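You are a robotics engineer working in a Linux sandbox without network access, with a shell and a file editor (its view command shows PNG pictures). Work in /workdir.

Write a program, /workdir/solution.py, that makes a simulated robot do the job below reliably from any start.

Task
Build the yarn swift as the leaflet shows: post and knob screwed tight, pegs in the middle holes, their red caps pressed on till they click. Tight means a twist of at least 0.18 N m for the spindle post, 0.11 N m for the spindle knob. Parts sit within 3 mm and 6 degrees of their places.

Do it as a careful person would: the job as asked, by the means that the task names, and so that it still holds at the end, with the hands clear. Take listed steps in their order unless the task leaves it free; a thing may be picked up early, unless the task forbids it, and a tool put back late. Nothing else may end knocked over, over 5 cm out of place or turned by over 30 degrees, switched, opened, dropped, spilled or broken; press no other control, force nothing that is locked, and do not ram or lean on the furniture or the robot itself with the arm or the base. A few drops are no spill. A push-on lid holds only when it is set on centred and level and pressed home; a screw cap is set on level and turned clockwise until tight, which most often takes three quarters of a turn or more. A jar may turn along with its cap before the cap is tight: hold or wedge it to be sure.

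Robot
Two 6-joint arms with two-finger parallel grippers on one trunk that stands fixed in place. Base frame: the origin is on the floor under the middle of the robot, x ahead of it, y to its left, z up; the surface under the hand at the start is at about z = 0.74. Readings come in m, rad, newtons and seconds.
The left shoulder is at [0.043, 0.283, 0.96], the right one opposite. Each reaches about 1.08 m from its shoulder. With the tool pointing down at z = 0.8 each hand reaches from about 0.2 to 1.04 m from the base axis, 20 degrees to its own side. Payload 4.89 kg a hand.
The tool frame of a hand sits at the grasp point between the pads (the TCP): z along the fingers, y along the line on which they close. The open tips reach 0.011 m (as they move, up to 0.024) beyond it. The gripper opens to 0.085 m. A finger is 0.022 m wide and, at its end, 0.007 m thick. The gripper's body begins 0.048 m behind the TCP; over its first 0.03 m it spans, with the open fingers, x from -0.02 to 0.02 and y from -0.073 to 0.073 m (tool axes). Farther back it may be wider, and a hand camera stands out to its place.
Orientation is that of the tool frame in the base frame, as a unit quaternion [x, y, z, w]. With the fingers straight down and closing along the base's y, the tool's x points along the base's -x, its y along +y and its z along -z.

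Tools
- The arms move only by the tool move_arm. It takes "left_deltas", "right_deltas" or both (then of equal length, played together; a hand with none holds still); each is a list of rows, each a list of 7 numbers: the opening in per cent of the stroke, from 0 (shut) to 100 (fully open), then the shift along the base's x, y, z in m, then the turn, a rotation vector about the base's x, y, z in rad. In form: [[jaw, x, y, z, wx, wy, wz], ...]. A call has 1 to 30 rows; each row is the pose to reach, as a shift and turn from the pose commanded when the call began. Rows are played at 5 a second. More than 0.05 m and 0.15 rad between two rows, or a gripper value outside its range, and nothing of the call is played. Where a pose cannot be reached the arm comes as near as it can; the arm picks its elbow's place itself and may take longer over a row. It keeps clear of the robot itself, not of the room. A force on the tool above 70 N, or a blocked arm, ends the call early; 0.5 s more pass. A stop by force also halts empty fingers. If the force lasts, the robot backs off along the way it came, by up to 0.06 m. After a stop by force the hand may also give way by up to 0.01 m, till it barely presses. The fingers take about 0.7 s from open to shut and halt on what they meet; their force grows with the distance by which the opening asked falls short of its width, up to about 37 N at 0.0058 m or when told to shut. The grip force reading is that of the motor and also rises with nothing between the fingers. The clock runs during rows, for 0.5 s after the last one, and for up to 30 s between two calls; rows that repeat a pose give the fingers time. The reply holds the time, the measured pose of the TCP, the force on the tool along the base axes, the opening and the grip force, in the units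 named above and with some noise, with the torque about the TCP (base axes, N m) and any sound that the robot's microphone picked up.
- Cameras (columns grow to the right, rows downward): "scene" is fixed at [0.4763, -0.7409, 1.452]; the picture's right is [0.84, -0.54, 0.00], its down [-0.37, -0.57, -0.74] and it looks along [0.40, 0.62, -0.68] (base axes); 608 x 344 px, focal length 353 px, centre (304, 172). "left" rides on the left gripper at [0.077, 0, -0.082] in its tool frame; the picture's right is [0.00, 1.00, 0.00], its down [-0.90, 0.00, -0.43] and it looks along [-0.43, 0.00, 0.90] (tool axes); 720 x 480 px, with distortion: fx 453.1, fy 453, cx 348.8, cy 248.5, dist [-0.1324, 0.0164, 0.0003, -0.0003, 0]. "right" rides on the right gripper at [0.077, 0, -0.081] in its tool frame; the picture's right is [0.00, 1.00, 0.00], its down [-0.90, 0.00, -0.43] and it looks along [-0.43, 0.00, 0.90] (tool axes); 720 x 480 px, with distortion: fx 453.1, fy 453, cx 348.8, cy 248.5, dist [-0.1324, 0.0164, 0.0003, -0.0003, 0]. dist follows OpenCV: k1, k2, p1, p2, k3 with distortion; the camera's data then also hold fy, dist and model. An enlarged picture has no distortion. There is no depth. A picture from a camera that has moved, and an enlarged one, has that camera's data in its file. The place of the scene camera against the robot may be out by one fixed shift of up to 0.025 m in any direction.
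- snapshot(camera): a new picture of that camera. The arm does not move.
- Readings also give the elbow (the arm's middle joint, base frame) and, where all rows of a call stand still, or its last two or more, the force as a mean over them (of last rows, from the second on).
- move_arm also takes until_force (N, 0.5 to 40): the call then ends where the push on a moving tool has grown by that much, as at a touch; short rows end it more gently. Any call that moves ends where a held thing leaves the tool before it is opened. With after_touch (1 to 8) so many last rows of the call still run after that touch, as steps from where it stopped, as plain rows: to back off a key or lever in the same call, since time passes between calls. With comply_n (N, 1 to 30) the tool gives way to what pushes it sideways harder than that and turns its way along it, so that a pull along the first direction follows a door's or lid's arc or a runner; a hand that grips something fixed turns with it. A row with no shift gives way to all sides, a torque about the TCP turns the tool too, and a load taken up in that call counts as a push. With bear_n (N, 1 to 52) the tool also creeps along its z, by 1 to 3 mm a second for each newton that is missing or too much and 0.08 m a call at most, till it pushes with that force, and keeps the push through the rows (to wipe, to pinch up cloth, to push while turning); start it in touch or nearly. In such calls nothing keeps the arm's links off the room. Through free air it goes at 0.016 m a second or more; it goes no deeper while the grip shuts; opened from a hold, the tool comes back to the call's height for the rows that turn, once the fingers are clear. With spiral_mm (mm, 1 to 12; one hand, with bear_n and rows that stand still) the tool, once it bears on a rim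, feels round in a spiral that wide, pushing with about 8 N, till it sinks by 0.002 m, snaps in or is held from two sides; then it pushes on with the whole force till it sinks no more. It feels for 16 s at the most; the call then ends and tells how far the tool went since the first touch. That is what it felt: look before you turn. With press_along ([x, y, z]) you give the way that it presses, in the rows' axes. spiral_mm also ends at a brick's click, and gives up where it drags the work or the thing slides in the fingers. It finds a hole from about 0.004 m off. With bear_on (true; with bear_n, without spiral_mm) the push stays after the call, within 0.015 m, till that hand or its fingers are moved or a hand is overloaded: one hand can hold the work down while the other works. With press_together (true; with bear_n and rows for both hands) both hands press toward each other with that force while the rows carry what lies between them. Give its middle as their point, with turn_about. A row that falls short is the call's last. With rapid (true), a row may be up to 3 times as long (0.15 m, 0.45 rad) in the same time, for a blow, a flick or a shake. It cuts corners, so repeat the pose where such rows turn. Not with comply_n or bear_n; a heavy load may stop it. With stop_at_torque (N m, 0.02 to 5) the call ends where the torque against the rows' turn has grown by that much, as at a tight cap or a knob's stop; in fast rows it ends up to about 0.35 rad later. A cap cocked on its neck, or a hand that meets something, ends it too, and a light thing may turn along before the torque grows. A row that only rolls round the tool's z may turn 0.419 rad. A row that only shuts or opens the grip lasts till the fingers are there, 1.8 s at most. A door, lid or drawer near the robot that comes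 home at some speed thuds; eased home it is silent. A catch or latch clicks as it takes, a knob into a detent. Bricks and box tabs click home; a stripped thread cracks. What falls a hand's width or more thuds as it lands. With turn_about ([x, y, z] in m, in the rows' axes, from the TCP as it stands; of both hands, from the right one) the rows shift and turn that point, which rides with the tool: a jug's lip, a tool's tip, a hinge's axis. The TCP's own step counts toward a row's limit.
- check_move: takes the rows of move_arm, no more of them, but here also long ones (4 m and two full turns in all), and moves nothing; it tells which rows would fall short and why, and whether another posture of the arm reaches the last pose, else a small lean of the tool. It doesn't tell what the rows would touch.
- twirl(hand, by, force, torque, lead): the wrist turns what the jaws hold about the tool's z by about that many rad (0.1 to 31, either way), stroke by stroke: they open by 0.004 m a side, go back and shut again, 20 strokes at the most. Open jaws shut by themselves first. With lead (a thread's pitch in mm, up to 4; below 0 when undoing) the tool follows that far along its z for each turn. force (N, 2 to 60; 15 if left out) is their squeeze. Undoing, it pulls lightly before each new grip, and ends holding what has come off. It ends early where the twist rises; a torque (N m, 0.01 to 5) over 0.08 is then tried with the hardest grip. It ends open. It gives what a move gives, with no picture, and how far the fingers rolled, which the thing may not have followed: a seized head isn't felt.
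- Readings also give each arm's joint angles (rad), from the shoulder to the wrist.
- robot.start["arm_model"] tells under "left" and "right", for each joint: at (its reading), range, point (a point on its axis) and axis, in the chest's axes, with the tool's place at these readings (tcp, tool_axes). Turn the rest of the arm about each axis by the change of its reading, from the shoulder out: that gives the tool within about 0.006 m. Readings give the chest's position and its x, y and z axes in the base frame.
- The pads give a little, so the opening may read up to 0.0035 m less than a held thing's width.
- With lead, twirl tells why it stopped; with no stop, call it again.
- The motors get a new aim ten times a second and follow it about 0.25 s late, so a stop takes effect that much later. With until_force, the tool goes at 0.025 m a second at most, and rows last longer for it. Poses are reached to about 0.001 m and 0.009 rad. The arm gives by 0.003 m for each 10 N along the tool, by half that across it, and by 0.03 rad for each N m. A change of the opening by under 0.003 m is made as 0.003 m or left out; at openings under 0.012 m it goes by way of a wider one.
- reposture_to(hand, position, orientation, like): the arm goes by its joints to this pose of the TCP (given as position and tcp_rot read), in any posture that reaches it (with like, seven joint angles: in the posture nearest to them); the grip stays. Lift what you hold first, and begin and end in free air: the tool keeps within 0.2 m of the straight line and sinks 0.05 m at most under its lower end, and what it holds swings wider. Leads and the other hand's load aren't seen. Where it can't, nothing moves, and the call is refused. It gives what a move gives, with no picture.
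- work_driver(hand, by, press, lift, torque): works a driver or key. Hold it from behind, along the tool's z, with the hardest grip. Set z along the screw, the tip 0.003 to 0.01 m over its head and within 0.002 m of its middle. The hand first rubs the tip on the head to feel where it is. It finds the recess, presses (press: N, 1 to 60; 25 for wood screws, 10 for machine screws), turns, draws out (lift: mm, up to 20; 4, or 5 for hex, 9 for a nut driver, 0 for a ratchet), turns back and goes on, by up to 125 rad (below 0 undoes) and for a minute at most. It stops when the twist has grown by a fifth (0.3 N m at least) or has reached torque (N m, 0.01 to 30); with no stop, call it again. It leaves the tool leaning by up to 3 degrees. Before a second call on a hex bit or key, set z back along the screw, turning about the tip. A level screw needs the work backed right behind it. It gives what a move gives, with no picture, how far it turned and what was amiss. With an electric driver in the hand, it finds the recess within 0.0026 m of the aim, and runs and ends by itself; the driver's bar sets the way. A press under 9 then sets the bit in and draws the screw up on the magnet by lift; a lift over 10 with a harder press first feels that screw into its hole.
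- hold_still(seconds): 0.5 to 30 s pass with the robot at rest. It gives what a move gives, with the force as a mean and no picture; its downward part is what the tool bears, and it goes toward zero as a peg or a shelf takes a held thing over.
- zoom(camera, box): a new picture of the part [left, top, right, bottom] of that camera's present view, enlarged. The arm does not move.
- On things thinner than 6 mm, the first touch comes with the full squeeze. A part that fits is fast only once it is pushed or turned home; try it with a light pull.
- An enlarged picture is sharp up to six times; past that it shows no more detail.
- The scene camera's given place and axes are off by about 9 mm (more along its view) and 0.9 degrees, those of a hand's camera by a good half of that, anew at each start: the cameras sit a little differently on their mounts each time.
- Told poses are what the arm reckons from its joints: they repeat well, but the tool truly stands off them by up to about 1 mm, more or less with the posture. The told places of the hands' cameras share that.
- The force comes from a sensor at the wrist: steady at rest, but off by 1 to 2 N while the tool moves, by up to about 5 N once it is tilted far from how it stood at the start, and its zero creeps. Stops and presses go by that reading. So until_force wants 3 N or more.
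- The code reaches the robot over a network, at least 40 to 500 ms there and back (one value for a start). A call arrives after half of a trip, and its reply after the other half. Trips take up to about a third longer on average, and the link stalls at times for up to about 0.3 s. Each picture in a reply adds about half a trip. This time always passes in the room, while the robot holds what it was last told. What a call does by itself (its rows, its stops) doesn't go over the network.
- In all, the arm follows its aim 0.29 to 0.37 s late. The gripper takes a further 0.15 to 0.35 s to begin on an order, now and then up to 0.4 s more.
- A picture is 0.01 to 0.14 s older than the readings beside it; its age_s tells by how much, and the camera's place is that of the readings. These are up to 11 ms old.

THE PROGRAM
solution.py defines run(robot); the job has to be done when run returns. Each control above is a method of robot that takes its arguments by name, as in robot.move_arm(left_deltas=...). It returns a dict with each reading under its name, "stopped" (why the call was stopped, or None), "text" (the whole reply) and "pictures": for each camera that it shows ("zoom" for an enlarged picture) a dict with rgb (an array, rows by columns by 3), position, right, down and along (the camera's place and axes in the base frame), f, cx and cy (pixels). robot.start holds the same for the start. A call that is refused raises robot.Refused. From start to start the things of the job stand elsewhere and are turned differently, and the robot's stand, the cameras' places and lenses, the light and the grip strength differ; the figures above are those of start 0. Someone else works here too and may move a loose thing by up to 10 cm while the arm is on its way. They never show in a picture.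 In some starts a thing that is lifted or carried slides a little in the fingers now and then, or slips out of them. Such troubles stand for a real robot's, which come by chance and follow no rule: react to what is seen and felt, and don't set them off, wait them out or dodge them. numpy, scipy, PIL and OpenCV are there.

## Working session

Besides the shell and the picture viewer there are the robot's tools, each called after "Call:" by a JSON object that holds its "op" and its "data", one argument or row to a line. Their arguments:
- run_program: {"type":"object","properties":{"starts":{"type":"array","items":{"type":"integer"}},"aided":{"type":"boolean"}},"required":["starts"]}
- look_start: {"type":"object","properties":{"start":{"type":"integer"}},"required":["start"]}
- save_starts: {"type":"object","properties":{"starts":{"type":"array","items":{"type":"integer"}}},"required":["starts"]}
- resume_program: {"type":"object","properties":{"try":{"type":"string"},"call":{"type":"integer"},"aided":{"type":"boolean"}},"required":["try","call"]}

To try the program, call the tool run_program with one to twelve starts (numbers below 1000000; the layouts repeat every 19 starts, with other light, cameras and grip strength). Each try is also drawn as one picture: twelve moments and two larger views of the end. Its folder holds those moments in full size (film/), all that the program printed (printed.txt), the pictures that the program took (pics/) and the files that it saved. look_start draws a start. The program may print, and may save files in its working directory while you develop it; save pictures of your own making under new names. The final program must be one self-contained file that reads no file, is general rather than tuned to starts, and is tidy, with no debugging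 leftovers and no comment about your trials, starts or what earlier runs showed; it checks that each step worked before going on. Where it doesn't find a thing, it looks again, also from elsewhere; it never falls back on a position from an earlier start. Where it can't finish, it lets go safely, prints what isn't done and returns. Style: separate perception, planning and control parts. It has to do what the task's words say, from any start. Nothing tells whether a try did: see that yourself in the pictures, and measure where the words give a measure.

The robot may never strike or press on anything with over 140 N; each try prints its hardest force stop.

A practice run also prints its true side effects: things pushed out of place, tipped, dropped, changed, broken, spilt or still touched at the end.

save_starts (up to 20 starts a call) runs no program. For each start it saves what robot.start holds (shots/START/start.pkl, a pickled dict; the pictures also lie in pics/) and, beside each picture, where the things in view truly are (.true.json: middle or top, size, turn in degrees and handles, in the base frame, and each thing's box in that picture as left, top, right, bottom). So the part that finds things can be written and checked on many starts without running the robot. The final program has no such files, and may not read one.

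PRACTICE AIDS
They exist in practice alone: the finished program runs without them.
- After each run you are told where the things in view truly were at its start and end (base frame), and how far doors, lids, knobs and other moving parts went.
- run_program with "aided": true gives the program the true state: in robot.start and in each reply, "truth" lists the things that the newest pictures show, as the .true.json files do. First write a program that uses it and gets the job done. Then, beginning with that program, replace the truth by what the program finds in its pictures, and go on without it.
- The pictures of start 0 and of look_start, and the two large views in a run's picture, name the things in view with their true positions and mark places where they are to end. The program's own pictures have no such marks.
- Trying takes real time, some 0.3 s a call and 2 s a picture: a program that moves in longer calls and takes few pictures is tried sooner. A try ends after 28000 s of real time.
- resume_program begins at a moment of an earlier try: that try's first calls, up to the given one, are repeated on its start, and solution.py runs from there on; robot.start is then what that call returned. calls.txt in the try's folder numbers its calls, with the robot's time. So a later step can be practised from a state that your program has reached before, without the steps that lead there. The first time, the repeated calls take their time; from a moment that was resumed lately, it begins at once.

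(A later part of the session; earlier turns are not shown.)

```bash
cd /workdir && wc -l src/*.py && cat src/e_job.py
```

```text
   427 src/a_model.py
   794 src/b_perception.py
   952 src/c_planning.py
   321 src/d_control.py
   450 src/e_job.py
  2944 total


# ======================================================================================
# The job
# ======================================================================================

# Rounds of places to look at the table from: x, distance to the arm's own side, z, and the tool's tilt.
SURVEY_ROUNDS = (((0.62, 0.50, 1.17, 0.0), (0.78, 0.50, 1.17, 0.1), (0.78, 0.14, 1.17, 0.1), (0.62, 0.14, 1.17, 0.0)),
                 ((0.50, 0.32, 1.10, 0.3), (0.70, 0.66, 1.12, 0.2), (0.88, 0.60, 1.12, 0.4), (0.88, 0.32, 1.15, 0.4),
                  (0.70, 0.00, 1.12, 0.4)))
# Looks at the washers: the tool's lean, tilt and roll, its distance, and how far it stands aside.
CALIBRATION_LOOKS = ((0, 0, 0, 0.24, 0.10), (0, 0, 0, 0.24, -0.10), (0.35, 0, 0, 0.15, 0), (0, 0, 1.5, 0.14, 0),
                     (0, 0, 0, 0.14, 0), (0, 0, -1.5, 0.14, 0), (-0.35, 0, 0, 0.15, 0), (0, 0.25, 0, 0.18, 0))
# The height over its place below which a part has found its way in.
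SEATED = {**dict.fromkeys([*BARS, "spacer"], 3 * MM), **dict.fromkeys(TWISTS, 7.5 * MM), "washer": 8 * MM}
# The heights over its place at which a peg or a cap has just started on its way in, and at which it is let go.
EASING = {"peg": (11.5 * MM, 0.7 * MM), "cap": (4.5 * MM, 1.8 * MM)}
# How far outward of the middle a peg or a cap is aimed, attempt by attempt: on the inner side it jams.
BIASES = (0.35 * MM, 0.05 * MM, 0.6 * MM, 0.2 * MM, 0.45 * MM)
MOST_STEPS, MOST_TROUBLES, MOST_DEAD_ENDS = 120, 20, 3


class Workshop:
    """The hands at the table: how they get about and how they look at things."""

    def __init__(self, robot):
        self.link = Link(robot)
        self.hands = {side: Hand(self.link, side) for side in ("left", "right")}
        self.scene = Scene()
        self.planner = Planner(self.scene, [hand.arm for hand in self.hands.values()])

    def travel(self, hand, tool, opening=None, parking=True):
        """Take a hand through free air to a pose, with the other one out of the way."""
        goal = hand.arm.posture(tool, 0.05)
        if goal is None:
            raise Trouble(f"a pose is out of the {hand.side} arm's reach")
        other = next(other for other in self.hands.values() if other is not hand)
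        if parking:
            self.park(other)
        load = [] if other.load is None else other.load.solids()
        room = self.planner.room(more=arm_as_solids(other.arm, other.posture, other.width) + load)
        opening = hand.opening if opening is None else opening
        carried = hand.carried() if hand.load else np.vstack([hand.carried(), hand_spheres(round(opening, 3))])
        stops = room.route(hand.arm, hand.posture, goal, carried)
        if stops is None:
            raise Trouble(f"there is no free way for the {hand.side} arm")
        hand.opening = opening
        hand.follow(stops)

    def park(self, hand):
        rest = pose((0.50, 0.52 * hand.arm.sign, 1.10), TOOL_DOWN)
        if np.linalg.norm(hand.tool[:3, 3] - rest[:3, 3]) > 0.02:
            self.travel(hand, rest, parking=False)

    def wide_views(self, hand, stops):
        views = []
        for x, y, z, tilt in stops:
            self.travel(hand, pose((x, y * hand.arm.sign, z), tool_rotation(0, tilt)))
            if hand.opening < JAW_STROKE - MM:
                hand.set_jaws(JAW_STROKE)
            views.append(hand.snapshot())
        return views

    def calibrate(self, hand, washers):
        """Look at the washers from several sides to learn how the hand's camera sits; give their poses."""
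        views = []
        for farther, enough in ((0.0, 0.65), (0.03, 0.4)):
            middle = (washers[0][:3, 3] + washers[1][:3, 3]) / 2
            for lean, tilt, roll, distance, aside in CALIBRATION_LOOKS:
                twist = turn((1, 0, 0), lean) @ turn(UP, roll)
                tool = viewpoint(hand.arm, middle, distance + farther, aside, tilt, twist)
                if tool is not None:
                    self.travel(hand, tool)
                    views.append(hand.close_up(middle, 0.062))
            mount, found, support = calibrate(views, washers, hand.mount)
            note(hand.side, mount * 1000, [w[:3, 3] * 1000 for w in found], support)
            if support > enough:
                hand.mount = mount
                return found
        raise Trouble(f"the {hand.side} camera could not be calibrated")

    def first_look(self):
        """Find the washers, calibrate the cameras on them, and then find everything else."""
        views, washers = {side: [] for side in self.hands}, []
        for stops in SURVEY_ROUNDS:
            for side, hand in self.hands.items():
                views[side] += self.wide_views(hand, stops)
            every = views["left"] + views["right"]
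            if not washers and len(found := find_washers(every)) == 2:
                self.scene.leaflet, washers = find_leaflet(every), found
                for side in ("right", "left"):
                    washers = self.calibrate(self.hands[side], washers)
                    for view in views[side]:
                        view.mount_on(self.hands[side].mount)
            if washers:
                find_fixtures(self.scene, every, washers)
                find_lost(self.scene, every)
                if not self.scene.in_state("lost"):
                    return
        raise Trouble("not found: " + ", ".join(part.kind for part in self.scene.in_state("lost")))

    def survey(self):
        """Look over the whole table again, and from further places where something is missing."""
        views = []
        for stops in SURVEY_ROUNDS:
            for hand in self.hands.values():
                views += self.wide_views(hand, stops)
            update_scene(self.scene, views)
            note("survey lost", [p.kind for p in self.scene.in_state("lost")])
            if not self.scene.in_state("lost"):
                return

    def look_at_swift(self, hand):
        tool = viewpoint(hand.arm, self.scene.base[:3, 3], 0.33)
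        if tool is not None:
            self.travel(hand, tool)
        if not refit_swift(self.scene, [hand.snapshot()]):
            raise Trouble("the swift is not where it was")

    def check_load(self, hand):
        frame = locate_load(hand.views_of(hand.load), hand.load, hand.tool, hand.pads)
        if frame is None:
            raise Trouble(f"the {hand.load.kind} does not sit right between the fingers")
        hand.hold_at(frame)


class Builder(Workshop):
    """Carries out the planner's moves until the swift stands."""

    # Taking and leaving parts

    def approach(self, hand, move, parking=True):
        """Go over a part and look where it is exactly; give the tool's pose for the grasp."""
        part, grasp = move.part, move.grasp
        note("PICK", part.kind, "seat" if move.seat else "by", hand.side, grasp.cost, move.cost, part.frame[:3, 3], hand.arm.posture(grasp.at(part.frame)))
        self.travel(hand, hover_over(hand.arm, grasp.at(part.frame), HOVER), grasp.opening, parking)
        frame = locate_part(self.scene, hand.views_of(part), part)
        if frame is None:
            if part.state == "loose":
                part.settle(None)
            raise Trouble(f"the {part.kind} is not where it was")
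        change, part.frame = change_between(part.frame, frame), frame
        if np.linalg.norm(change[:3]) > 0.012 or np.linalg.norm(change[3:]) > 0.3:
            raise Surprise(f"the {part.kind} lies another way")
        hand.slide(hover_over(hand.arm, grasp.at(frame), 0.05))
        return grasp.at(frame)

    def straddle(self, hand, move):
        """Come down with a finger on either side of a part."""
        tool = self.approach(hand, move)
        stopped = hand.slide(tool, 5 * MM, until_force=6)
        note(" down", stopped, (hand.tool - tool)[:3, 3] * 1000)
        if stopped and hand.tool[2, 3] > tool[2, 3] + 2 * MM:
            raise Trouble(f"something is in the way to the {move.part.kind}")

    def grip(self, hand, move):
        self.straddle(hand, move)
        if move.part.kind == "washer" and floor_under(move.part) > 0:
            hand.slide(shifted(hand.aim, -UP * 6 * MM), 1.5 * MM, until_force=3)
            note(" touched", (hand.tool - move.grasp.at(move.part.frame))[2, 3] * 1000, hand.force)
        if not hand.grip(move.grasp.width):
            hand.set_jaws(move.grasp.opening)
            raise Trouble(f"the {move.part.kind} could not be gripped")
        note(" closed", hand.width * 1000, hand.force)

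    def leave(self, hand, frame):
        hand.let_go(frame)
        hand.rise()
        hand.refine_aim()

    def push_along(self, hand, move, force):
        """Follow a move's way with the fingers about its bar; give where that ends, or None if it is blocked."""
        error = move.part.frame @ inverse(move.drag[0])
        tools = drag_tools(move.grasp, [error @ frame for frame in move.drag])
        stopped = hand.play(tools[1:] + tools[-1:], until_force=force)
        note(" dragged", stopped, hand.force)
        return None if stopped else error @ move.goal

    def drag(self, hand, move):
        """Pull a bar or the whole swift over the table."""
        self.grip(hand, move)
        start = hand.tool
        frame = self.push_along(hand, move, 18)
        hand.set_jaws(move.grasp.width + RELEASE_PLAY)
        if move.seat is None:
            move.part.settle(frame)
        else:
            self.scene.shift_swift((hand.tool - start)[:3, 3] * (1, 1, 0))
        if frame is None:
            raise Trouble(f"the {move.part.kind} met something")
        hand.rise(step=6 * MM)
        if move.seat is not None:
            self.survey()

    def nudge(self, hand, move):
        """Push a part over the table with shut fingers, and look where it has gone."""
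        self.straddle(hand, move)
        self.push_along(hand, move, 6)
        move.part.settle(None)
        hand.slide(shifted(hand.aim, 0.1 * (move.drag[0] - move.goal)[:3, 3]))
        hand.rise(step=6 * MM)
        self.survey()

    def turn_arms(self, hand, move):
        """Nudge the swift's arms round without gripping them, so that they do not rock."""
        self.straddle(hand, move)
        frame = self.push_along(hand, move, 6)
        if frame is None:
            raise Trouble("the swift's arms met something")
        self.scene.move_swift(self.scene.base, frame @ inverse(move.seat.place))
        hand.rise(step=6 * MM)
        self.look_at_swift(hand)

    def set_down(self, hand, goal, sure=True):
        """Put the load on the table or into its rack; when not sure, leave it wherever it touches."""
        kind = hand.load.kind
        self.travel(hand, hover_over(hand.arm, goal @ hand.grasp.tool, 0.045))
        if sure:
            self.check_load(hand)
        short = hand.lower(goal, 0.035, -3 * MM)
        if kind == "peg" and short > 3 * MM:
            short = hand.feel_for_hole(goal)
        if short > 4 * MM + hand.grasp.drop and sure:
            raise Trouble(f"something is in the way of the {kind}")
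        self.leave(hand, shifted(goal, (hand.load.frame - goal)[:3, 3] * (1, 1, 0)))

    def hand_over(self, giver, move):
        """Hold a bar up for the other hand, which takes it over its top face and lays it down."""
        part, taker, grasp = move.part, self.hands[move.partner.arm.side], move.partner.grasp
        self.travel(giver, move.goal @ giver.grasp.tool)
        self.check_load(giver)
        giver.slide(move.goal @ giver.grasp.tool)
        self.travel(taker, drawn_back(grasp.at(part.frame)), grasp.opening, parking=False)
        if taker.slide(grasp.at(part.frame), 5 * MM, until_force=6) or not taker.grip(grasp.width):
            taker.withdraw(grasp.opening)
            raise Trouble(f"the {part.kind} could not be taken over")
        note(" TAKEN OVER", taker.width * 1000, taker.force, giver.force)
        giver.load = None
        taker.take_on(part, grasp)
        part.origin = move.partner.goal
        giver.withdraw(move.grasp.opening)
        self.set_down(taker, move.partner.goal)

    # Putting parts into the swift

    def bring(self, hand, seat, twin):
        """Take the load over its seat and look at both; give the pose that it has to take."""
        scene, room = self.scene, self.planner.room()
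        over = shifted(scene.place_of(seat) @ twin @ hand.grasp.tool, UP * (seat.entry + 0.02))
        self.travel(hand, seat_viewpoint(hand.arm, room, over, mouth_of(scene, seat), seat.kind, hand.grasp))
        self.check_load(hand)
        refit_swift(scene, [hand.snapshot()], hand.load.solids())
        view = hand.close_up(mouth_of(scene, seat), 0.035 if seat.kind == "upper base" else 0.02)
        place = locate_seat(scene, view, seat, hand.load.solids())
        if place is None:
            raise Trouble(f"the seat of the {seat.kind} is not where it was")
        tool = place @ twin @ hand.grasp.tool
        askew = seat.kind in TWISTS and (flat_distance(tool, place) > 2.5 * MM or tool[2, 2] > -0.999)
        if askew or room.gap_along(hand.arm, [shifted(tool, UP * 6 * MM)], hand_spheres(round(hand.width, 3))) < 0:
            raise Trouble(f"the {seat.kind} has to be gripped anew")
        hand.slide(shifted(tool, UP * (seat.entry + 0.02)))
        return place @ twin

    def level_off(self, hand, goal):
        """Raise a load that has slid down on its way in, so that it does not hold the swift's arm down."""
        frame = locate_load(hand.views_of(hand.load), hand.load, hand.tool, hand.pads, self.scene.solids())
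        if frame is not None and frame[2, 3] < hand.load.frame[2, 3] - 2 * MM:
            note(" LEVEL OFF", (frame - hand.load.frame)[:3, 3] * 1000)
            hand.slide(shifted(hand.aim, UP * (goal[2, 3] - frame[2, 3])), 1.5 * MM)

    def ease_in(self, hand, seat, goal, bias):
        """Lower a peg or a cap toward its pose while the arm under it is watched; tell whether it goes in.

        One that rubs drags the arm down, which then springs back and shakes the other pegs out.
        """
        def look(measure, frame):
            view = hand.close_up(hole_under(self.scene, seat), 0.03)
            return measure(self.scene, view, seat, frame, [solid.grown(MM) for solid in hand.load.solids()])

        above, (started, end) = seat.entry + 5 * MM, EASING[seat.kind]
        outward = self.scene.rotor[:3, :3] @ seat.place[:3, 3] * (1, 1, 0) / PEG_HOLES[1]
        aim = hand.line_up(shifted(goal, bias * outward), above, outward)
        arm_frame = look(steady_arm, goal)
        if arm_frame is None:
            return False
        hand.lower(aim, above, started)
        note(" START", seat.kind, bias * 1000, "r", (hand.load.frame - goal)[:3, 3] @ outward * 1000)
        if look(dip_of_hole, arm_frame) > 1.1 * MM:
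            return False
        short = hand.lower(aim, started, end)
        self.level_off(hand, shifted(aim, UP * end))
        return short < started - MM and look(dip_of_hole, arm_frame) < 2.4 * MM

    def lower_into(self, hand, seat, goal):
        """Lower a part of the swift's middle toward its pose, feeling for the way; tell whether it goes in."""
        short = hand.lower(goal, seat.entry + 5 * MM, -3 * MM)
        for _ in range(2):
            short = hand.feel_for_hole(goal) if short > SEATED[seat.kind] else short
        if short < seat.entry:
            self.scene.shift_swift((hand.load.frame - goal)[:3, 3] * (1, 1, 0))
        return short < SEATED[seat.kind]

    def insert(self, hand, move):
        """Lower the load into its seat, looking again where it misses; give the pose that it has there."""
        seat, delicate = move.seat, move.seat.kind in EASING
        twin = pose(rotation=(inverse(self.scene.place_of(seat)) @ move.goal)[:3, :3])
        for bias in BIASES if delicate else (0, 0, 0):
            goal = self.bring(hand, seat, twin)
            if self.ease_in(hand, seat, goal, bias) if delicate else self.lower_into(hand, seat, goal):
                return goal
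            note(" AGAIN")
            hand.rise(goal[2, 3] + seat.entry + 0.02 - hand.load.frame[2, 3], 2 * MM)
            self.link.check_quiet()
        raise Trouble(f"the {seat.kind} does not go into its seat")

    def screw_on(self, hand, seat):
        """Screw down the gripped part that sits on its thread."""
        try:
            hand.screw(seat.entry - 3 * MM, TWISTS[seat.kind])
        finally:
            hand.set_jaws(hand.grasp.width + RELEASE_PLAY)
        seat.fast = True
        hand.rise()
        self.look_at_swift(hand)

    def press_on(self, moves):
        """Press caps home from above with shut fingers, all at once."""
        hands, tops = [self.hands[move.arm.side] for move in moves], []
        for hand, move in zip(hands, moves):
            tool = self.approach(hand, move, parking=hand is hands[0])
            tops.append(poke(to_world(move.part.frame, (0, 0, CAP_HEIGHT)), tool[:3, :3]))
            hand.set_jaws(0.0)
        loose = [move.seat for move in moves if not move.seat.fast]
        snaps = press_till_snaps(hands, tops, len(loose), 42)
        for i, seat in enumerate(loose):
            seat.fast, seat.presses = i < snaps, seat.presses + 1
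        for hand in hands:
            hand.rise(0.03)
        if snaps < len(loose):
            raise Trouble("a cap does not click")

    def fit(self, hand, move):
        """Build the load into the swift and look that it sits there."""
        part, seat = move.part, move.seat
        if seat.kind == "lower base":
            self.set_down(hand, move.goal)
            self.scene.move_swift(part.frame, part.frame)
            goal = part.frame
        else:
            goal = self.insert(hand, move)
        if seat.kind in TWISTS:
            hand.load = None
            self.scene.fill(seat, part)
            self.screw_on(hand, seat)
            return
        if hand.load is not None:
            self.leave(hand, goal)
        self.scene.fill(seat, part)
        frame = locate_part(self.scene, hand.views_of(part), part)
        if frame is None or flat_distance(frame, part.frame) > 5 * MM:
            raise Trouble(f"the {part.kind} is not seen in its seat")

    # The course of the job

    def choose_site(self):
        site = self.scene.site = self.planner.choose_site()
        self.scene.move_swift(site, site)

    def carry_out(self, move):
        hand, built = self.hands[move.arm.side], move.part.state == "built"
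        self.link.sounds = ""
        if move.drag and built and move.seat.turns:
            self.turn_arms(hand, move)
        elif move.drag:
            (self.drag if move.grasp.width else self.nudge)(hand, move)
        elif built and move.part.kind == "cap":
            self.press_on([move, move.partner] if move.partner else [move])
        elif built:
            self.grip(hand, move)
            hand.grasp = move.grasp
            self.screw_on(hand, move.seat)
        else:
            self.grip(hand, move)
            hand.take_on(move.part, move.grasp)
            hand.rise()
            self.check_load(hand)
            if move.partner:
                self.hand_over(hand, move)
            elif move.seat is None:
                self.set_down(hand, move.goal)
            else:
                self.fit(hand, move)
        self.link.check_quiet()

    def empty_hands(self):
        """Draw the hands up out of the work and put back what they hold."""
        for hand in self.hands.values():
            hand.back_off()
            if hand.load is not None:
                move = self.planner.put_back(hand.arm, hand.load, hand.grasp)
                self.set_down(hand, hand.load.origin if move is None else move.goal, sure=False)

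    def build(self):
        """Work through the leaflet; after any trouble, and once at the end, look at everything anew."""
        unsure, checked, troubles, dead_ends = False, False, 0, 0
        for _ in range(MOST_STEPS):
            tried = []
            try:
                if unsure:
                    self.empty_hands()
                    self.survey()
                    unsure, checked = False, True
                elif move := self.planner.next_move():
                    checked, dead_ends, tried = False, 0, [move.grasp.at(move.part.frame)]
                    self.carry_out(move)
                elif checked:
                    return
                else:
                    unsure = True
            except Trouble as trouble:
                note("TROUBLE", trouble)
                unsure = not isinstance(trouble, Surprise)
                troubles, dead_ends = troubles + unsure, dead_ends + (not tried)
                if troubles > MOST_TROUBLES or dead_ends > MOST_DEAD_ENDS:
                    raise
                print("Looking again:", trouble)
                self.planner.failed += tried
            save_state(self)
        raise Trouble("the job does not get on")

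    def stand_clear(self):
        self.empty_hands()
        for hand in self.hands.values():
            self.park(hand)


def run(robot):
    builder = Builder(robot)
    try:
        builder.first_look()
        builder.choose_site()
        builder.build()
        print("The swift is built.")
    except Trouble as trouble:
        missing = [seat.kind for seat in builder.scene.seats if not seat.fast]
        print(f"Stopped, as {trouble}. Not in place: {', '.join(missing)}.")
    try:
        builder.stand_clear()
    except Trouble as trouble:
        print(f"The hands could not be parked, as {trouble}.")
```

```bash
cd /workdir && sed -n 140,215p runs/059_start12/log.txt | cut -c1-220; echo; sed -n 345,385p runs/059_start12/log.txt | cut -c1-220
```

```text
292 in hand upper arm [-0.19 -0.03 -0.   -0.   -1.81  1.29] 0.985 133
296 in hand upper arm [ 0.15  0.39 -0.   -0.   -1.71 -0.68] 0.977 133
297 swift False [-1.39  0.25  0.  ] 0.021 0.623 268
297 swift True [-0.09 -0.01  0.  ] -0.015 0.875 279
298 seat upper arm [0.06 0.05 0.  ] 0.793 82
301  lowered [ 0.3   0.04 11.56] [-1.1 -1.3 -1.7] [ 0.1  -0.16  0.  ]
302  SPIRAL [-1.13  2.68 -1.58] [-3.1 -1.4  7.7] [0.21 0.22 0.13]
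306 inspect upper arm [ 0.18 -0.28  0.  ] 0.838 234
306 STATE 692
306 PICK washer seat left 0.0 1.249 [0.86 0.36 0.75] [0.09 0.96 1.11 0.   0.   0.09]
310 inspect washer [0.04 0.09 0.  ] 0.947 94
312  down None [-0.35 -0.34 -0.28]
313  closed 28.1 [-0.6  0.1  0.7]
315 in hand washer [ 0.16 -0.06  0.    0.    0.   -0.  ] 0.926 68
315 INJECT washer 0.9
318 TROUBLE the washer left the left hand
318 STATE 724
338 swift False [-1.14 -1.3   0.  ] 0.002 0.562 592
338 swift True [0.28 0.54 0.  ] 0.017 0.711 1974
338   check upper arm [0.29 0.07 0.  ] 0.795 950
338   check knob [0.53 0.02 0.  ] 0.919 236
338   check peg [0.12 0.35 0.  ] 0.824 437
338   check peg [-0.03  0.29  0.  ] 0.779 471
338   check peg [0.03 0.15 0.  ] 0.783 465
338   check peg [0.03 0.29 0.  ] 0.859 312
338   check cap [0.09 0.36 0.  ] 0.853 143
338   check cap [-1.02 -0.3   0.  ] 0.904 166
338   check cap [0.04 0.11 0.  ] 0.873 181
338   check cap [0.25 0.07 0.  ] 0.897 194
338  found? washer [0.79 0.07 0.83] [0. 0. 1.] 0.635 222
338 survey lost []
338 STATE 762
338 PICK washer seat left 0.0 0.803 [0.79 0.07 0.83] [-0.28  0.87  1.05  0.    0.   -0.02]
341 inspect washer [0.9  0.56 0.  ] 0.894 94
343  down None [ 0.17 -0.3   0.16]
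344  touched -5.843 [0.3 0.1 1.7]
346 TROUBLE the washer could not be gripped
346 STATE 810
365 swift False [0.38 0.31 0.  ] 0.0 0.622 593
365 swift True [-0.74 -0.79  0.  ] 0.021 0.763 1864
365   check upper arm [-0.1  -0.34  0.  ] 0.814 945
365   check washer [-2.87  0.73  0.  ] 0.698 222
365   check knob [ 0.35 -0.18  0.  ] 0.95 242
365   check peg [0.29 0.23 0.  ] 0.831 443
365   check peg [0.22 0.28 0.  ] 0.766 474
365   check peg [0.24 0.07 0.  ] 0.803 466
365   check peg [0.05 0.02 0.  ] 0.833 312
365   check cap [ 0.04 -0.13  0.  ] 0.869 145
365   check cap [-1.02 -0.36  0.  ] 0.922 166
365   check cap [-0.03  0.09  0.  ] 0.901 181
365   check cap [0.19 0.03 0.  ] 0.928 194
365 survey lost []
365 STATE 846
365 PICK washer seat left 0.0 0.874 [0.78 0.07 0.83] [-0.28  0.87  1.06  0.    0.    0.5 ]
368 inspect washer [0.57 0.75 0.  ] 0.819 94
370  down None [0.07 0.52 0.26]
371  touched -5.743 [-0.2  0.2  1.3]
373 TROUBLE the washer could not be gripped
373 STATE 869
392 swift False [-0.44 -0.24  0.  ] 0.004 0.601 619
392 swift True [ 0.31 -0.    0.  ] 0.012 0.765 1858
392   check upper arm [ 0.08 -0.09  0.  ] 0.782 943
392   check washer [0.34 2.39 0.  ] 0.679 221
392   check knob [ 0.5  -0.01  0.  ] 0.913 242
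392   check peg [0.07 0.23 0.  ] 0.857 446
392   check peg [-0.02  0.3   0.  ] 0.808 473
392   check peg [-0.01  0.08  0.  ] 0.797 468
392   check peg [-0.13  0.3   0.  ] 0.843 313
392   check cap [ 0.06 -0.07  0.  ] 0.859 149
392   check cap [-1.02 -0.33  0.  ] 0.911 169
392   check cap [0.02 0.06 0.  ] 0.89 181
392   check cap [0.24 0.05 0.  ] 0.912 194
392 survey lost []
392 STATE 904
392 PICK washer seat left 0.0 0.882 [0.78 0.07 0.83] [-0.28  0.87  1.06  0.    0.   -0.54]
395 inspect washer [0.66 1.02 0.  ] 0.904 94

565 STATE 1291
585 swift False [-0.69  0.02  0.  ] 0.008 0.595 582
585 swift True [0.36 0.03 0.  ] 0.013 0.775 1880
585   check upper arm [-0.01  0.01  0.  ] 0.797 997
585   check washer [-2.24  1.07  0.  ] 0.615 221
585   check knob [ 0.5  -0.03  0.  ] 0.938 242
585   check peg [0.07 0.13 0.  ] 0.856 439
585   check peg [0.03 0.17 0.  ] 0.8 471
585   check peg [ 0.06 -0.03  0.  ] 0.822 465
585   check peg [0.08 0.13 0.  ] 0.869 312
585   check cap [-0.01  0.04  0.  ] 0.888 143
585   check cap [-1.02 -0.39  0.  ] 0.919 172
585   check cap [-0.04  0.03  0.  ] 0.895 181
585   check cap [ 0.24 -0.02  0.  ] 0.912 194
585 survey lost []
585 STATE 1328
585 PICK washer seat left 0.0 1.202 [0.79 0.08 0.83] [-0.27  0.88  1.03  0.    0.    2.61]
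589 inspect washer [0.95 0.33 0.  ] 0.989 94
591  down None [ 0.06 -0.11  0.16]
592  touched -5.643 [0.1 0.  1.9]
593  closed 27.1 [-0.2  0.1  1.7]
595 in hand washer [ 1.8   1.11 -0.    0.   -0.    0.  ] 0.606 66
595    slid? [ -1.97   1.19   4.83   0.   -38.86  -0.  ] 1.0 66
595    SLID
598 in hand washer [-0.6  -0.87 -0.   -0.    0.   -0.08] 0.892 65
599 swift False [ 0.6  -0.59  0.  ] -0.014 0.46 198
599 swift True [0.26 0.74 0.  ] 0.102 0.937 382
600 seat washer [-0.37  1.52  0.  ] 0.78 50
603  lowered [-0.15  0.27  3.8 ] [0.4 0.9 1.8] [-0.17  0.04  0.03]
606 inspect washer [0.8  0.27 0.  ] 0.899 89
606 STATE 1374
606 PICK knob by left 0.3 0.64 [0.97 0.28 0.74] [-0.01  1.22  0.64  0.15  0.   -0.01]
608 inspect knob [0.89 0.21 0.  ] 0.979 94
610  down None [0.22 0.13 0.04]
611  closed 29.9 [-0.5  1.1  0.1]
613 in hand knob [-0.07 -0.35 -0.   -0.    0.    0.12] 1.0 59
615 in hand knob [-0.06  0.23  0.   -0.   -0.   -0.01] 1.0 57
617  lowered [ 0.44  0.17 -0.08] [-0.6  0.1  1. ] [-0.03 -0.12  0.02]
619 STATE 1400
619 PICK knob seat left 0.0 0.505 [0.9  0.24 0.74] [-0.06  1.11  0.81  0.    0.   -0.06]
621 inspect knob [ 0.21 -0.18  0.  ] 0.967 90
```

```bash
cd /workdir && cat src/c_planning.py | sed -n 1,520p
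```

```text
# ======================================================================================
# Planning
# ======================================================================================

TOOL_DOWN = np.diag([-1.0, 1.0, -1.0])


def tool_rotation(yaw, tilt=0.0):
    """Fingers down with the camera on the side opposite to yaw, then tilted to point toward yaw."""
    return turn(UP, yaw) @ turn((0, 1, 0), -tilt) @ TOOL_DOWN


class Arm:
    """Kinematics of one arm in its elbow-up posture.

    A posture is: heading, shoulder, elbow, the wrist's pitch and side lean, and the tool's roll.
    """
    UPPER, FOREARM, OFFSET, WRIST, TOOL = 0.425, 0.392, 0.1333, 0.0997, 0.242
    LOW = np.array([-2.0, -0.9, 0.30, -0.9, -1.15, -2.98])
    HIGH = np.array([2.0, 1.6, 2.65, 1.4, 1.15, 2.98])

    def __init__(self, side):
        self.side = side
        self.sign = 1 if side == "left" else -1
        self.shoulder = np.array([0.06, 0.42 * self.sign, 0.96])

    def bearing(self, point):
        """The heading of the arm's plane when its wrist is over a point."""
        x, y = point[:2] - self.shoulder[:2]
        return np.arctan2(y, x) + self.sign * np.arcsin(self.OFFSET / max(np.hypot(x, y), self.OFFSET))

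    def posture(self, tool, slack=0.0):
        """The posture that puts the tool at a pose, or None; slack widens the joints' limits."""
        wrist = tool[:3, 3] - self.TOOL * tool[:3, 2]
        bearing = self.bearing(wrist)
        outward, across = heading(bearing), heading(bearing + np.pi / 2)
        pitch = np.arctan2(tool[:3, 2] @ outward, -tool[2, 2])
        link = outward * np.cos(pitch) + UP * np.sin(pitch)
        reach = wrist - self.WRIST * link - self.shoulder
        far, high = reach @ outward, reach[2]
        cosine = (far ** 2 + high ** 2 - self.UPPER ** 2 - self.FOREARM ** 2) / (2 * self.UPPER * self.FOREARM)
        if abs(cosine) > 1 + 0.1 * slack:
            return None
        cosine = np.clip(cosine, -1, 1)
        elbow = np.arccos(cosine)
        shoulder = np.arctan2(far, high) - np.arctan2(self.FOREARM * np.sin(elbow), self.UPPER + self.FOREARM * cosine)
        lean = np.arcsin(np.clip(tool[:3, 2] @ across, -1, 1))
        roll = np.arctan2(link @ tool[:3, 1], -link @ tool[:3, 0])
        posture = np.array([bearing, shoulder, elbow, pitch, lean, roll])
        return posture if ((posture > self.LOW - slack) & (posture < self.HIGH + slack)).all() else None

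    def skeleton(self, posture):
        """The tool's pose, and the links as (one end, other end, radius)."""
        bearing, shoulder, elbow, pitch, lean, roll = posture
        outward, inward = heading(bearing), -self.sign * heading(bearing + np.pi / 2)
        knee = self.shoulder + self.UPPER * (outward * np.sin(shoulder) + UP * np.cos(shoulder))
        joint = knee + self.FOREARM * (outward * np.sin(shoulder + elbow) + UP * np.cos(shoulder + elbow))
        link = outward * np.cos(pitch) + UP * np.sin(pitch)
        wrist = joint + self.OFFSET * inward + self.WRIST * link
        rotation = tool_rotation(bearing, pitch) @ turn((1, 0, 0), -lean) @ turn(UP, roll)
        links = [(self.shoulder + 0.137 * inward, knee + 0.137 * inward, 0.075), (knee, joint, 0.060),
                 (joint - 0.02 * inward, joint + self.OFFSET * inward, 0.055),
                 (wrist - (self.WRIST + 0.02) * link, wrist, 0.052),
                 (wrist - 0.025 * rotation[:, 2], wrist + 0.07 * rotation[:, 2], 0.048)]
        return pose(wrist + self.TOOL * rotation[:, 2], rotation), links

    def tool(self, posture):
        return self.skeleton(posture)[0]

    def spheres(self, posture, carried):
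        """Spheres for the links and for what the tool carries, in the base frame."""
        tool, links = self.skeleton(posture)
        rows = [moved_spheres(carried, tool)]
        for start, end, radius in links:
            centres = np.linspace(start, end, int(np.linalg.norm(end - start) / 0.04) + 2)
            rows.append(np.column_stack([centres, np.full(len(centres), radius)]))
        return np.vstack(rows)

    def sweep(self, start, end, step, angle):
        """Postures on the way from one to another, in steps that the tool keeps within."""
        a, middle, b = (self.tool(p) for p in (start, (start + end) / 2, end))
        length = np.linalg.norm(middle[:3, 3] - a[:3, 3]) + np.linalg.norm(b[:3, 3] - middle[:3, 3])
        change = end - start
        swing = max(np.linalg.norm([*change[3:5], change[5] - change[0]]), abs(change[5]), abs(change[0]))
        count = int(max(length / step, swing / angle)) + 1
        return np.linspace(start, end, count + 1)[1:]


def runs_into(spheres, offset, solids, margin):
    """Tell whether spheres that slide by an offset come nearer to solids than a margin, and than they were."""
    gaps = [clearance(spheres + np.append(offset * share, 0), solids) for share in np.linspace(0, 1, 12)]
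    return min(gaps) < min(gaps[0] - 1.5 * MM, margin)


def share_in_sight(tool, points, solids, margin=0.0):
    """The share of some points that solids do not hide from the camera on a tool."""
    eye, seen = to_world(tool, CAMERA_PLACE), np.ones(len(points), bool)
    for solid in solids_near(solids, np.minimum(points.min(0), eye), np.maximum(points.max(0), eye), margin):
        seen &= ~solid.hides(eye, points, margin)
    return seen.mean()


class Room:
    """What an arm has to keep clear of."""

    def __init__(self, solids, table_edge, failed=()):
        self.solids, self.table_edge, self.failed = list(solids), table_edge, failed

    def above(self, ground):
        """The room for taking something off a ground; the fingers may come close to what lies no higher."""
        solids = [solid.placed(pose(-UP * 6 * MM)) if solid.frame[2, 3] + solid.extent()[2] < ground + 3 * MM else solid
                  for solid in self.solids]
        return Room(solids, self.table_edge, self.failed)

    def penalty(self, tool):
        """What it costs to try a pose that is much like one that has led to trouble."""
        return sum(flat_distance(tool, other) < 0.02 and np.linalg.norm(change_between(tool, other)[3:]) < 0.3
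                   for other in self.failed)

    def gap(self, arm, posture, carried):
        """The least gap to things; the table counts with a bonus, as its height is known well."""
        spheres = arm.spheres(posture, carried)
        over = spheres[spheres[:, 0] + spheres[:, 3] > self.table_edge]
        above = (over[:, 2] - over[:, 3]).min(initial=np.inf) - TABLE_Z
        return clearance(spheres, self.solids) if above > 0.5 * MM else -1.0

    def gap_along(self, arm, tools, carried):
        """The least gap over some tool poses; below zero where one is out of reach."""
        postures = [arm.posture(tool) for tool in tools]
        if any(posture is None for posture in postures) or np.ptp(postures, axis=0).max() > 1.5:
            return -1.0
        least = np.inf
        for posture in postures:
            least = min(least, self.gap(arm, posture, carried))
            if least < 0:
                break
        return least

    def open_above(self, arm, tool, hand, load):
        """Tell whether a hand and its load can rise from a pose till they are above everything."""
        def load_gap(frame):
            return clearance(moved_spheres(load, frame), self.solids) if len(load) else 0.03

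        stops = raised(arm, arm.posture(tool), TABLE_Z + 0.23)
        least = np.clip(load_gap(tool) - 1.5 * MM, -3 * MM, 6 * MM)
        return stops is not None and all(self.gap(arm, posture, hand) > 6 * MM and load_gap(arm.tool(posture)) > least
                                         for a, b in zip(stops, stops[1:]) for posture in arm.sweep(a, b, 0.035, 0.2))

    def route(self, arm, start, end, carried):
        """Postures to pass through from start to end, as low as things allow, or None.

        The gap asked for is less near an end that itself lies close to something.
        """
        solids = self.solids + [box((self.table_edge, -1.0, 0.6), (1.6, 1.0, TABLE_Z))]
        ends = [(arm.tool(posture)[:3, 3], clearance(arm.spheres(posture, carried), solids))
                for posture in (start, end)]

        def free(posture, margin):
            point = arm.tool(posture)[:3, 3]
            need = min(gap - MM + 0.2 * max(np.linalg.norm(point - place) - 0.08, 0) for place, gap in ends)
            return clearance(arm.spheres(posture, carried), solids) > min(need, margin)

        hub = np.append(arm.posture(pose((0.62, 0.25 * arm.sign, 1.08), TOOL_DOWN))[:5], (start[5] + end[5]) / 2)
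        heights = (0, 0.84, 0.89, 0.94, 1.0, 1.06, 1.13)
        for margin, via, height in itertools.product((12 * MM, 3 * MM), ([], [hub]), heights):
            rise, fall = raised(arm, start, height), raised(arm, end, height)
            if rise is None or fall is None:
                continue
            stops = rise + via + fall[::-1]
            if all(free(posture, margin) for a, b in zip(stops, stops[1:]) for posture in arm.sweep(a, b, 0.015, 0.07)):
                return stops
        return None


def raised(arm, posture, height):
    """Postures that lift the tool to a height, drawing it in where the reach asks for that."""
    stops, tool = [posture], arm.tool(posture)
    while tool[2, 3] < height - MM:
        tool = shifted(tool, UP * min(0.06, height - tool[2, 3]))
        for _ in range(12):
            if arm.posture(tool, 0.03) is not None:
                break
            tool = shifted(tool, -0.01 * heading(posture[0]))
        else:
            return None
        stops.append(arm.posture(tool, 0.03))
    return stops


def link_solids(arm, posture):
    solids = []
    for start, end, radius in arm.skeleton(posture)[1]:
        rotation = Rotation.align_vectors([end - start], [UP])[0].as_matrix()
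        solids.append(cylinder(radius, -radius, np.linalg.norm(end - start) + radius).placed(pose(start, rotation)))
    return solids


def arm_as_solids(arm, posture, opening):
    tool = arm.tool(posture)
    return [solid.placed(tool) for solid in finger_solids(opening) + HAND_BODY] + link_solids(arm, posture)


# --------------------------------------------------------------------------------------
# Grasps
# --------------------------------------------------------------------------------------

@dataclass(eq=False)
class Grasp:
    tool: np.ndarray        # the tool's pose in the frame of the held part
    width: float
    opening: float          # of the jaws while they come down
    cost: float
    tip: np.ndarray = field(default_factory=pose)       # how the part tips as leaning fingers shut on it
    drop: float = 0.0       # from how high over its goal the part may be let go

    def at(self, frame):
        """The tool's pose to take a part that rests at a frame."""
        return frame @ self.tip @ self.tool


# Width between the pads, height of the grip's middle, and lowest height of the finger tips.
GRIPS = {"lower base": (BASE_WIDTH, 0.012, 0.003), "upper base": (BASE_WIDTH, 0.012, 0.003),
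         "lower arm": (ARM_WIDTH, 0.010, 0.002), "upper arm": (ARM_WIDTH, 0.010, 0.002),
         "post": (0.028, 0.033, 0.024), "washer": (0.028, 0.0015, -0.005), "spacer": (0.036, 0.006, 0.0015),
         "knob": (0.030, 0.016, 0.008), "peg": (0.015, 0.048, 0.036), "cap": (0.024, 0.010, 0.001)}
TILTS = (0.0, 0.15, -0.15, 0.3, -0.3)
WIDE_TILTS = TILTS + (0.45, -0.45, 0.6, -0.6, 0.72)
RIGHTING_TILTS = (-0.8, -0.55, -0.3, 0.0, 0.3, 0.6, 0.7, 0.8, 0.9, 1.0)
LEANS = (0.0, 0.1, -0.1, 0.2, -0.2)
BAR_OFFSETS = (0.038, -0.038, 0.055, -0.055)
FAR_OFFSETS = BAR_OFFSETS + (0.085, -0.085)
RELEASE_PLAY = 9 * MM


def pinch(point, yaw, tilt, width, lowest, off_middle=7 * MM):
    """The tool pose whose pads close on a point while their corners stay above a height.

    Tilted pads take the point nearer to their lower corner, the more so where it lies low.
    """
    rotation, slope = tool_rotation(yaw, tilt), abs(np.sin(tilt)) + 1e-9
    aside = min(max(0.012 * min(abs(tilt), 0.5), FINGER_HALF_WIDTH - (point[2] - lowest) / slope), off_middle)
    depth = min((point[2] - lowest - (FINGER_HALF_WIDTH - aside) * slope) / np.cos(tilt), 0.014)
    return pose(point - rotation @ (np.sign(tilt) * aside, 0, finger_reach(width) - depth), rotation)


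def poke(point, rotation):
    """The tool pose whose shut finger tips rest on a point, near their lowest edge."""
    toward_corner = np.clip(-0.03 * rotation[2, 0], -6 * MM, 6 * MM)
    return pose(point - rotation @ (toward_corner, 0, finger_reach(0.0)), rotation)


def fits_hand(kind, grasp):
    solids = [solid.placed(inverse(grasp.tool)) for solid in SHAPES[kind].solids]
    return clearance(hand_spheres(round(grasp.width + RELEASE_PLAY, 3)), solids) > 3 * MM


def twins(kind, frame):
    """Poses in which a part looks the same as in the given one."""
    count = 2 if kind in BARS else 24
    return [frame @ upright(0, 0, 0, yaw) for yaw in np.arange(count) * 2 * np.pi / count]


@functools.lru_cache(maxsize=None)
def upright_grasps(kind, tilts, offsets=(0.0,), leans=(0.0,), floor=-1.0):
    """Ways to take a part that stands as it should, with the finger tips above a floor.

    An offset puts a bar's middle toward the camera; a lean tips the bar over one of its long edges.
    Tilted fingers easily miss what is thin and lies flat.
    """
    width, height, lowest = GRIPS[kind]
    grasps, lowest = [], max(lowest, floor)
    per_tilt = 2 if height > lowest + MM else 8
    for tilt, offset, lean, play in itertools.product(tilts, offsets, leans, (0.016, RELEASE_PLAY)):
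        cost = per_tilt * abs(tilt) + 12 * abs(offset) + 8 * abs(lean) + 0.4 * (offset < 0) + 0.3 * (play < 0.012)
        tool = pinch(np.array([offset, 0, height + 0.013 * abs(lean)]), 0, tilt, width, lowest + 0.013 * abs(lean))
        edge = pose((0, -np.sign(lean) * width / 2, 0))
        tip = edge @ pose(rotation=turn((1, 0, 0), lean)) @ inverse(edge)
        if fits_hand(kind, Grasp(tool, width, width + play, cost)):
            grasps += [Grasp(twin @ tool, width, width + play, cost, twin @ tip @ inverse(twin))
                       for twin in twins(kind, np.eye(4))]
    return grasps


def overturned_grasps(part):
    """Ways to take a bar over whichever face is uppermost, with the fingers slanting along it."""
    quarters = round(np.arctan2(part.frame[2, 1], part.frame[2, 2]) / (np.pi / 2))
    width, height = BARS[part.kind][1:3][::-1 if quarters % 2 else 1]
    level = pose(body_middle(part.kind), turn((1, 0, 0), -quarters * np.pi / 2))
    grasps = []
    for tilt, offset, depth in itertools.product((0.6, -0.6, 0.3, -0.3), FAR_OFFSETS, (0.016, 0.011, 0.008)):
        tool = pinch(np.array([offset, 0, (height - depth) / 2]), 0, tilt, width, height / 2 - depth)
        cost = 12 * abs(offset) - abs(tilt) - 100 * depth + 2.2
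        grasps += [Grasp(twin @ tool, width, width + 0.012, cost) for twin in twins(part.kind, level)]
    return [grasp for grasp in grasps if fits_hand(part.kind, grasp)]


def toppled_grasps(part):
    """Ways to take a part that does not stand, such that the wrist can turn it further up.

    A cap is a ball but for its underside, so the pads may meet it askew.
    """
    if part.kind in BARS:
        return overturned_grasps(part)
    width, height, _ = GRIPS[part.kind]
    heights = {"post": (0.024,), "peg": (height, 0.068, 0.008)}.get(part.kind, (height,))
    askew = {"cap": np.arange(-3, 5) * np.pi / 8, "knob": (0, 0.45, -0.45)}.get(part.kind, (0,))
    toward_foot = np.arctan2(-part.frame[1, 2], -part.frame[0, 2])
    yaws = toward_foot + (np.arange(6) * np.pi / 6 if part.frame[2, 2] < -0.98 else np.array(askew))
    ground, squat = part.ground(), part.kind not in ("post", "peg")
    lowest, off_middle, drop = (MM, 0.0, 4 * MM) if squat else (2 * MM, 6 * MM, 0.0)
    grasps = []
    for z, yaw, tilt, flip, play in itertools.product(heights, yaws, RIGHTING_TILTS, (1, -1), (0.02, RELEASE_PLAY)):
        point = to_world(part.frame, UP * z)
        point[2] = max(point[2], ground + 0.013 * squat)
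        tool = pinch(point, yaw + np.pi * (flip < 0), flip * tilt, width, ground + lowest, off_middle)
        tool = inverse(part.frame) @ tool
        cost = 0.5 * (play < 0.012) + 2 * abs(tool[2, 1]) + 40 * abs(z - heights[0])
        grasps.append(Grasp(tool, width, width + play, cost, drop=drop))
    return [grasp for grasp in grasps
            if (abs(grasp.tool[2, 1]) < 0.75 if part.kind == "cap" else fits_hand(part.kind, grasp))]


def from_above(grasps):
    """Those grasps in which the hand can stand the part upright."""
    return [grasp for grasp in grasps if grasp.tool[2, 2] < -0.55 and abs(grasp.tool[2, 1]) < 0.05]


def stands(part):
    return part.frame[2, 2] > 0.95


def floor_under(part):
    """How low the finger tips may go at an upright part; only a washer on its holder has room below it."""
    return -1.0 if abs(part.frame[2, 3] - TABLE_Z - HOLDER_SEAT) < 1.5 * MM else 0.8 * MM


def grasps_to_seat(part):
    """Grasps that are exact enough to put a part into the swift with."""
    if not stands(part):
        return []
    if part.kind == "lower base":
        return grasps_to_table(part)
    if part.kind in BARS:
        return upright_grasps(part.kind, TILTS, BAR_OFFSETS)
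    return upright_grasps(part.kind, TILTS[:1] if part.kind in TWISTS else TILTS, floor=floor_under(part))


def grasps_to_table(part):
    """Grasps that are good for carrying a part; a bar gives too little hold in the middle of an open notch."""
    if not stands(part):
        return toppled_grasps(part)
    if part.kind in BARS:
        shoulder = BARS[part.kind][3] / 2
        middle = (shoulder, -shoulder) if part.kind.startswith("lower") else (0.0,)
        offsets = FAR_OFFSETS if part.ground() > TABLE_Z + 3 * MM else BAR_OFFSETS
        return upright_grasps(part.kind, WIDE_TILTS, middle + offsets, LEANS)
    return upright_grasps(part.kind, WIDE_TILTS, floor=floor_under(part))


def grasps_to_tow(part):
    """Grasps by which a part of the swift pulls all of it along; the post is taken by the tip of its spindle."""
    if part.kind != "post":
        return upright_grasps(part.kind, TILTS, BAR_OFFSETS if part.kind in BARS else (0.0,))
    return [Grasp(twin @ pinch(UP * 0.082, 0, tilt, 6 * MM, 0.077), 6 * MM, 0.022, 2 * abs(tilt))
            for tilt in TILTS for twin in twins(part.kind, np.eye(4))]


def pushes(part, direction):
    """Poses of the shut fingers just behind a part, from which they push it along a heading."""
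    point = np.append(to_world(part.frame, body_middle(part.kind))[:2], part.ground() + 0.01)
    spheres, grasps = hand_spheres(0.0), []
    for yaw, tilt, aside in itertools.product((np.pi, np.pi / 2, -np.pi / 2), (0.0, 0.3, -0.3, 0.6, -0.6), (0, 1, -1)):
        behind = point + 7 * MM * aside * heading(direction + np.pi / 2)
        tool = pinch(behind, direction + yaw, tilt, 0.0, point[2] - 8 * MM)
        while clearance(moved_spheres(spheres, tool), part.solids()) < 4 * MM:
            tool = shifted(tool, -3 * MM * heading(direction))
        grasps.append(Grasp(inverse(part.frame) @ tool, 0.0, 0.0, 2 * abs(tilt) + abs(aside) + 0.3 * (yaw != np.pi)))
    return grasps


def grasps_to_drag(part):
    offsets = (BARS[part.kind][0] / 2 - 0.015) * np.array([0.5, 0.75, 1, -0.5, -0.75, -1])
    return upright_grasps(part.kind, (0.0, 0.3, -0.3, 0.6, -0.6), tuple(offsets), LEANS + (0.3, -0.3))


# --------------------------------------------------------------------------------------
# Picking and placing
# --------------------------------------------------------------------------------------

HOVER = 0.055
LEAST_GAP = 2.5 * MM


def posture_cost(arm, tool):
    """How awkward a pose is for an arm; infinite where it is out of reach."""
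    posture = arm.posture(tool)
    if posture is None:
        return np.inf
    _, _, elbow, _, lean, roll = np.abs(posture)
    return 0.15 * roll + 0.3 * lean + 1.5 * max(0, 0.75 - elbow) + max(0, roll - 2.6)


def hover_over(arm, tool, height):
    """The pose from which the tool comes down, drawn in a little where the reach asks for that."""
    hover = shifted(tool, UP * height)
    for _ in range(3):
        if arm.posture(hover) is None:
            hover = shifted(hover, -4 * MM * heading(arm.bearing(tool[:3, 3])))
    return hover


def drawn_back(tool):
    return shifted(tool, -0.05 * tool[:3, 2])


def viewpoint(arm, point, distance, aside=0.0, tilt=0.0, twist=np.eye(3)):
    """A pose from which the hand's camera sees a point, as upright as the arm's reach allows; or None."""
    for slant in np.arange(0, 0.8, 0.1):
        rotation = tool_rotation(arm.bearing(point), slant + tilt) @ twist
        tool = pose(point - rotation @ (0.02, aside, distance), rotation)
        if posture_cost(arm, tool) < 0.6:
            return tool
    return None


def seat_viewpoint(arm, room, over, mouth, kind, grasp):
    """A pose beside the one over a seat, from which the camera sees its mouth past the fingers and their load."""
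    def share_seen(look):
        return share_in_sight(look, marks, [solid.placed(look) for solid in held], 2 * MM)

    held = [solid.placed(inverse(grasp.tool)) for solid in SHAPES[kind].solids] + finger_solids(grasp.width)
    carried = np.vstack([hand_spheres(round(grasp.width, 3)), placed_spheres(kind, inverse(grasp.tool))])
    marks = mouth + np.array(list(itertools.product((-4 * MM, 4 * MM), repeat=3)))
    sideways = [(0, y, 0) for y in (0.06, -0.06, 0.09, -0.09, 0.04, -0.04)]
    asides = sideways if kind in BARS else [(-0.03, 0, 0), (-0.015, 0, 0)]
    looks = [shifted(over, over[:3, :3] @ aside * (1, 1, 0)) for aside in asides]
    free = [look for look in looks if room.gap_along(arm, [look, over], carried) > 5 * MM]
    return max(free, key=share_seen, default=over)


def line_between(start, end, step, angle=0.08):
    """Poses on the straight way from one to another, with both ends."""
    change = change_between(start, end)
    count = int(max(np.linalg.norm(change[:3]) / step, np.linalg.norm(change[3:]) / angle)) + 1
    return [changed(start, change * share) for share in np.linspace(0, 1, count + 1)]


def path_cost(arm, room, tools, opening):
    gap = room.gap_along(arm, tools, hand_spheres(round(opening, 3)))
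    return 60 * max(0.0, 0.015 - gap) if gap > LEAST_GAP else np.inf


def descent_cost(arm, room, tool, opening, height, load=np.empty((0, 4))):
    """The cost of coming down to a pose and of leaving it; load gives spheres in the tool frame."""
    hover = hover_over(arm, tool, height)
    cost = path_cost(arm, room, line_between(tool, hover, 0.02), opening)
    return cost if cost < np.inf and room.open_above(arm, hover, hand_spheres(round(opening, 3)), load) else np.inf


def picks(arms, room, part, grasps, lifted=True, in_sight=0.55):
    """The ways to take a part that are in reach, in sight and free, as cost, arm and grasp, the easiest first."""
    points = placed_spheres(part.kind, part.frame)[:, :3]
    room = room.above(part.ground()) if part.state == "loose" else room
    tools = [(grasp, grasp.at(part.frame)) for grasp in grasps]
    options = [(posture_cost(arm, tool) + grasp.cost + room.penalty(tool), arm, grasp, tool)
               for arm in arms for grasp, tool in tools]
    for cost, arm, grasp, tool in sorted(options, key=lambda option: option[0]):
        if cost == np.inf:
            return
        if share_in_sight(hover_over(arm, tool, HOVER), points, room.solids) < in_sight:
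            continue
        load = placed_spheres(part.kind, inverse(grasp.tool)) if lifted else np.empty((0, 4))
        cost += descent_cost(arm, room, tool, grasp.opening, HOVER, load)
        if cost < np.inf:
            yield cost, arm, grasp


def best_goal(arm, room, grasp, goals, rise):
    """The cost and pose of the best of the goals for a part in this grasp; goals come with costs of their own."""
    options = [(posture_cost(arm, goal @ grasp.tool) + cost, goal) for goal, cost in goals]
    best = (np.inf, None)
    for cost, goal in sorted(options, key=lambda option: option[0])[:16]:
        if cost >= best[0] - 0.1:
            break
        tool = shifted(goal @ grasp.tool, UP * grasp.drop)
        cost += descent_cost(arm, room, tool, grasp.width + RELEASE_PLAY, rise)
        best = min(best, (cost, goal), key=lambda option: option[0])
    return best


@dataclass
class Move:
    """One part goes to a goal: into a seat, or without one to another place on the table."""
    part: Part
    arm: Arm
    grasp: Grasp
    goal: np.ndarray
    cost: float
    seat: Seat = None
    drag: list = None       # the part's poses on its way, where it is not lifted
    partner: "Move" = None      # what the other hand does: press at the same time, or take the part over


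def cheapest(moves):
    return min((move for move in moves if move is not None and move.cost < np.inf),
               key=lambda move: move.cost, default=None)


def plan_move(options, room, part, goals, rise, seat=None):
    """The best move that joins one of the ways to take a part with one of the goals, or None."""
    best, since = None, 0
    for cost, arm, grasp in options:
        if best is None or cost < best.cost - 0.2:
            placing, goal = best_goal(arm, room, grasp, goals, rise)
            best = cheapest([best, Move(part, arm, grasp, goal, cost + placing, seat)])
        since += best is not None
        if since > 40:
            break
```

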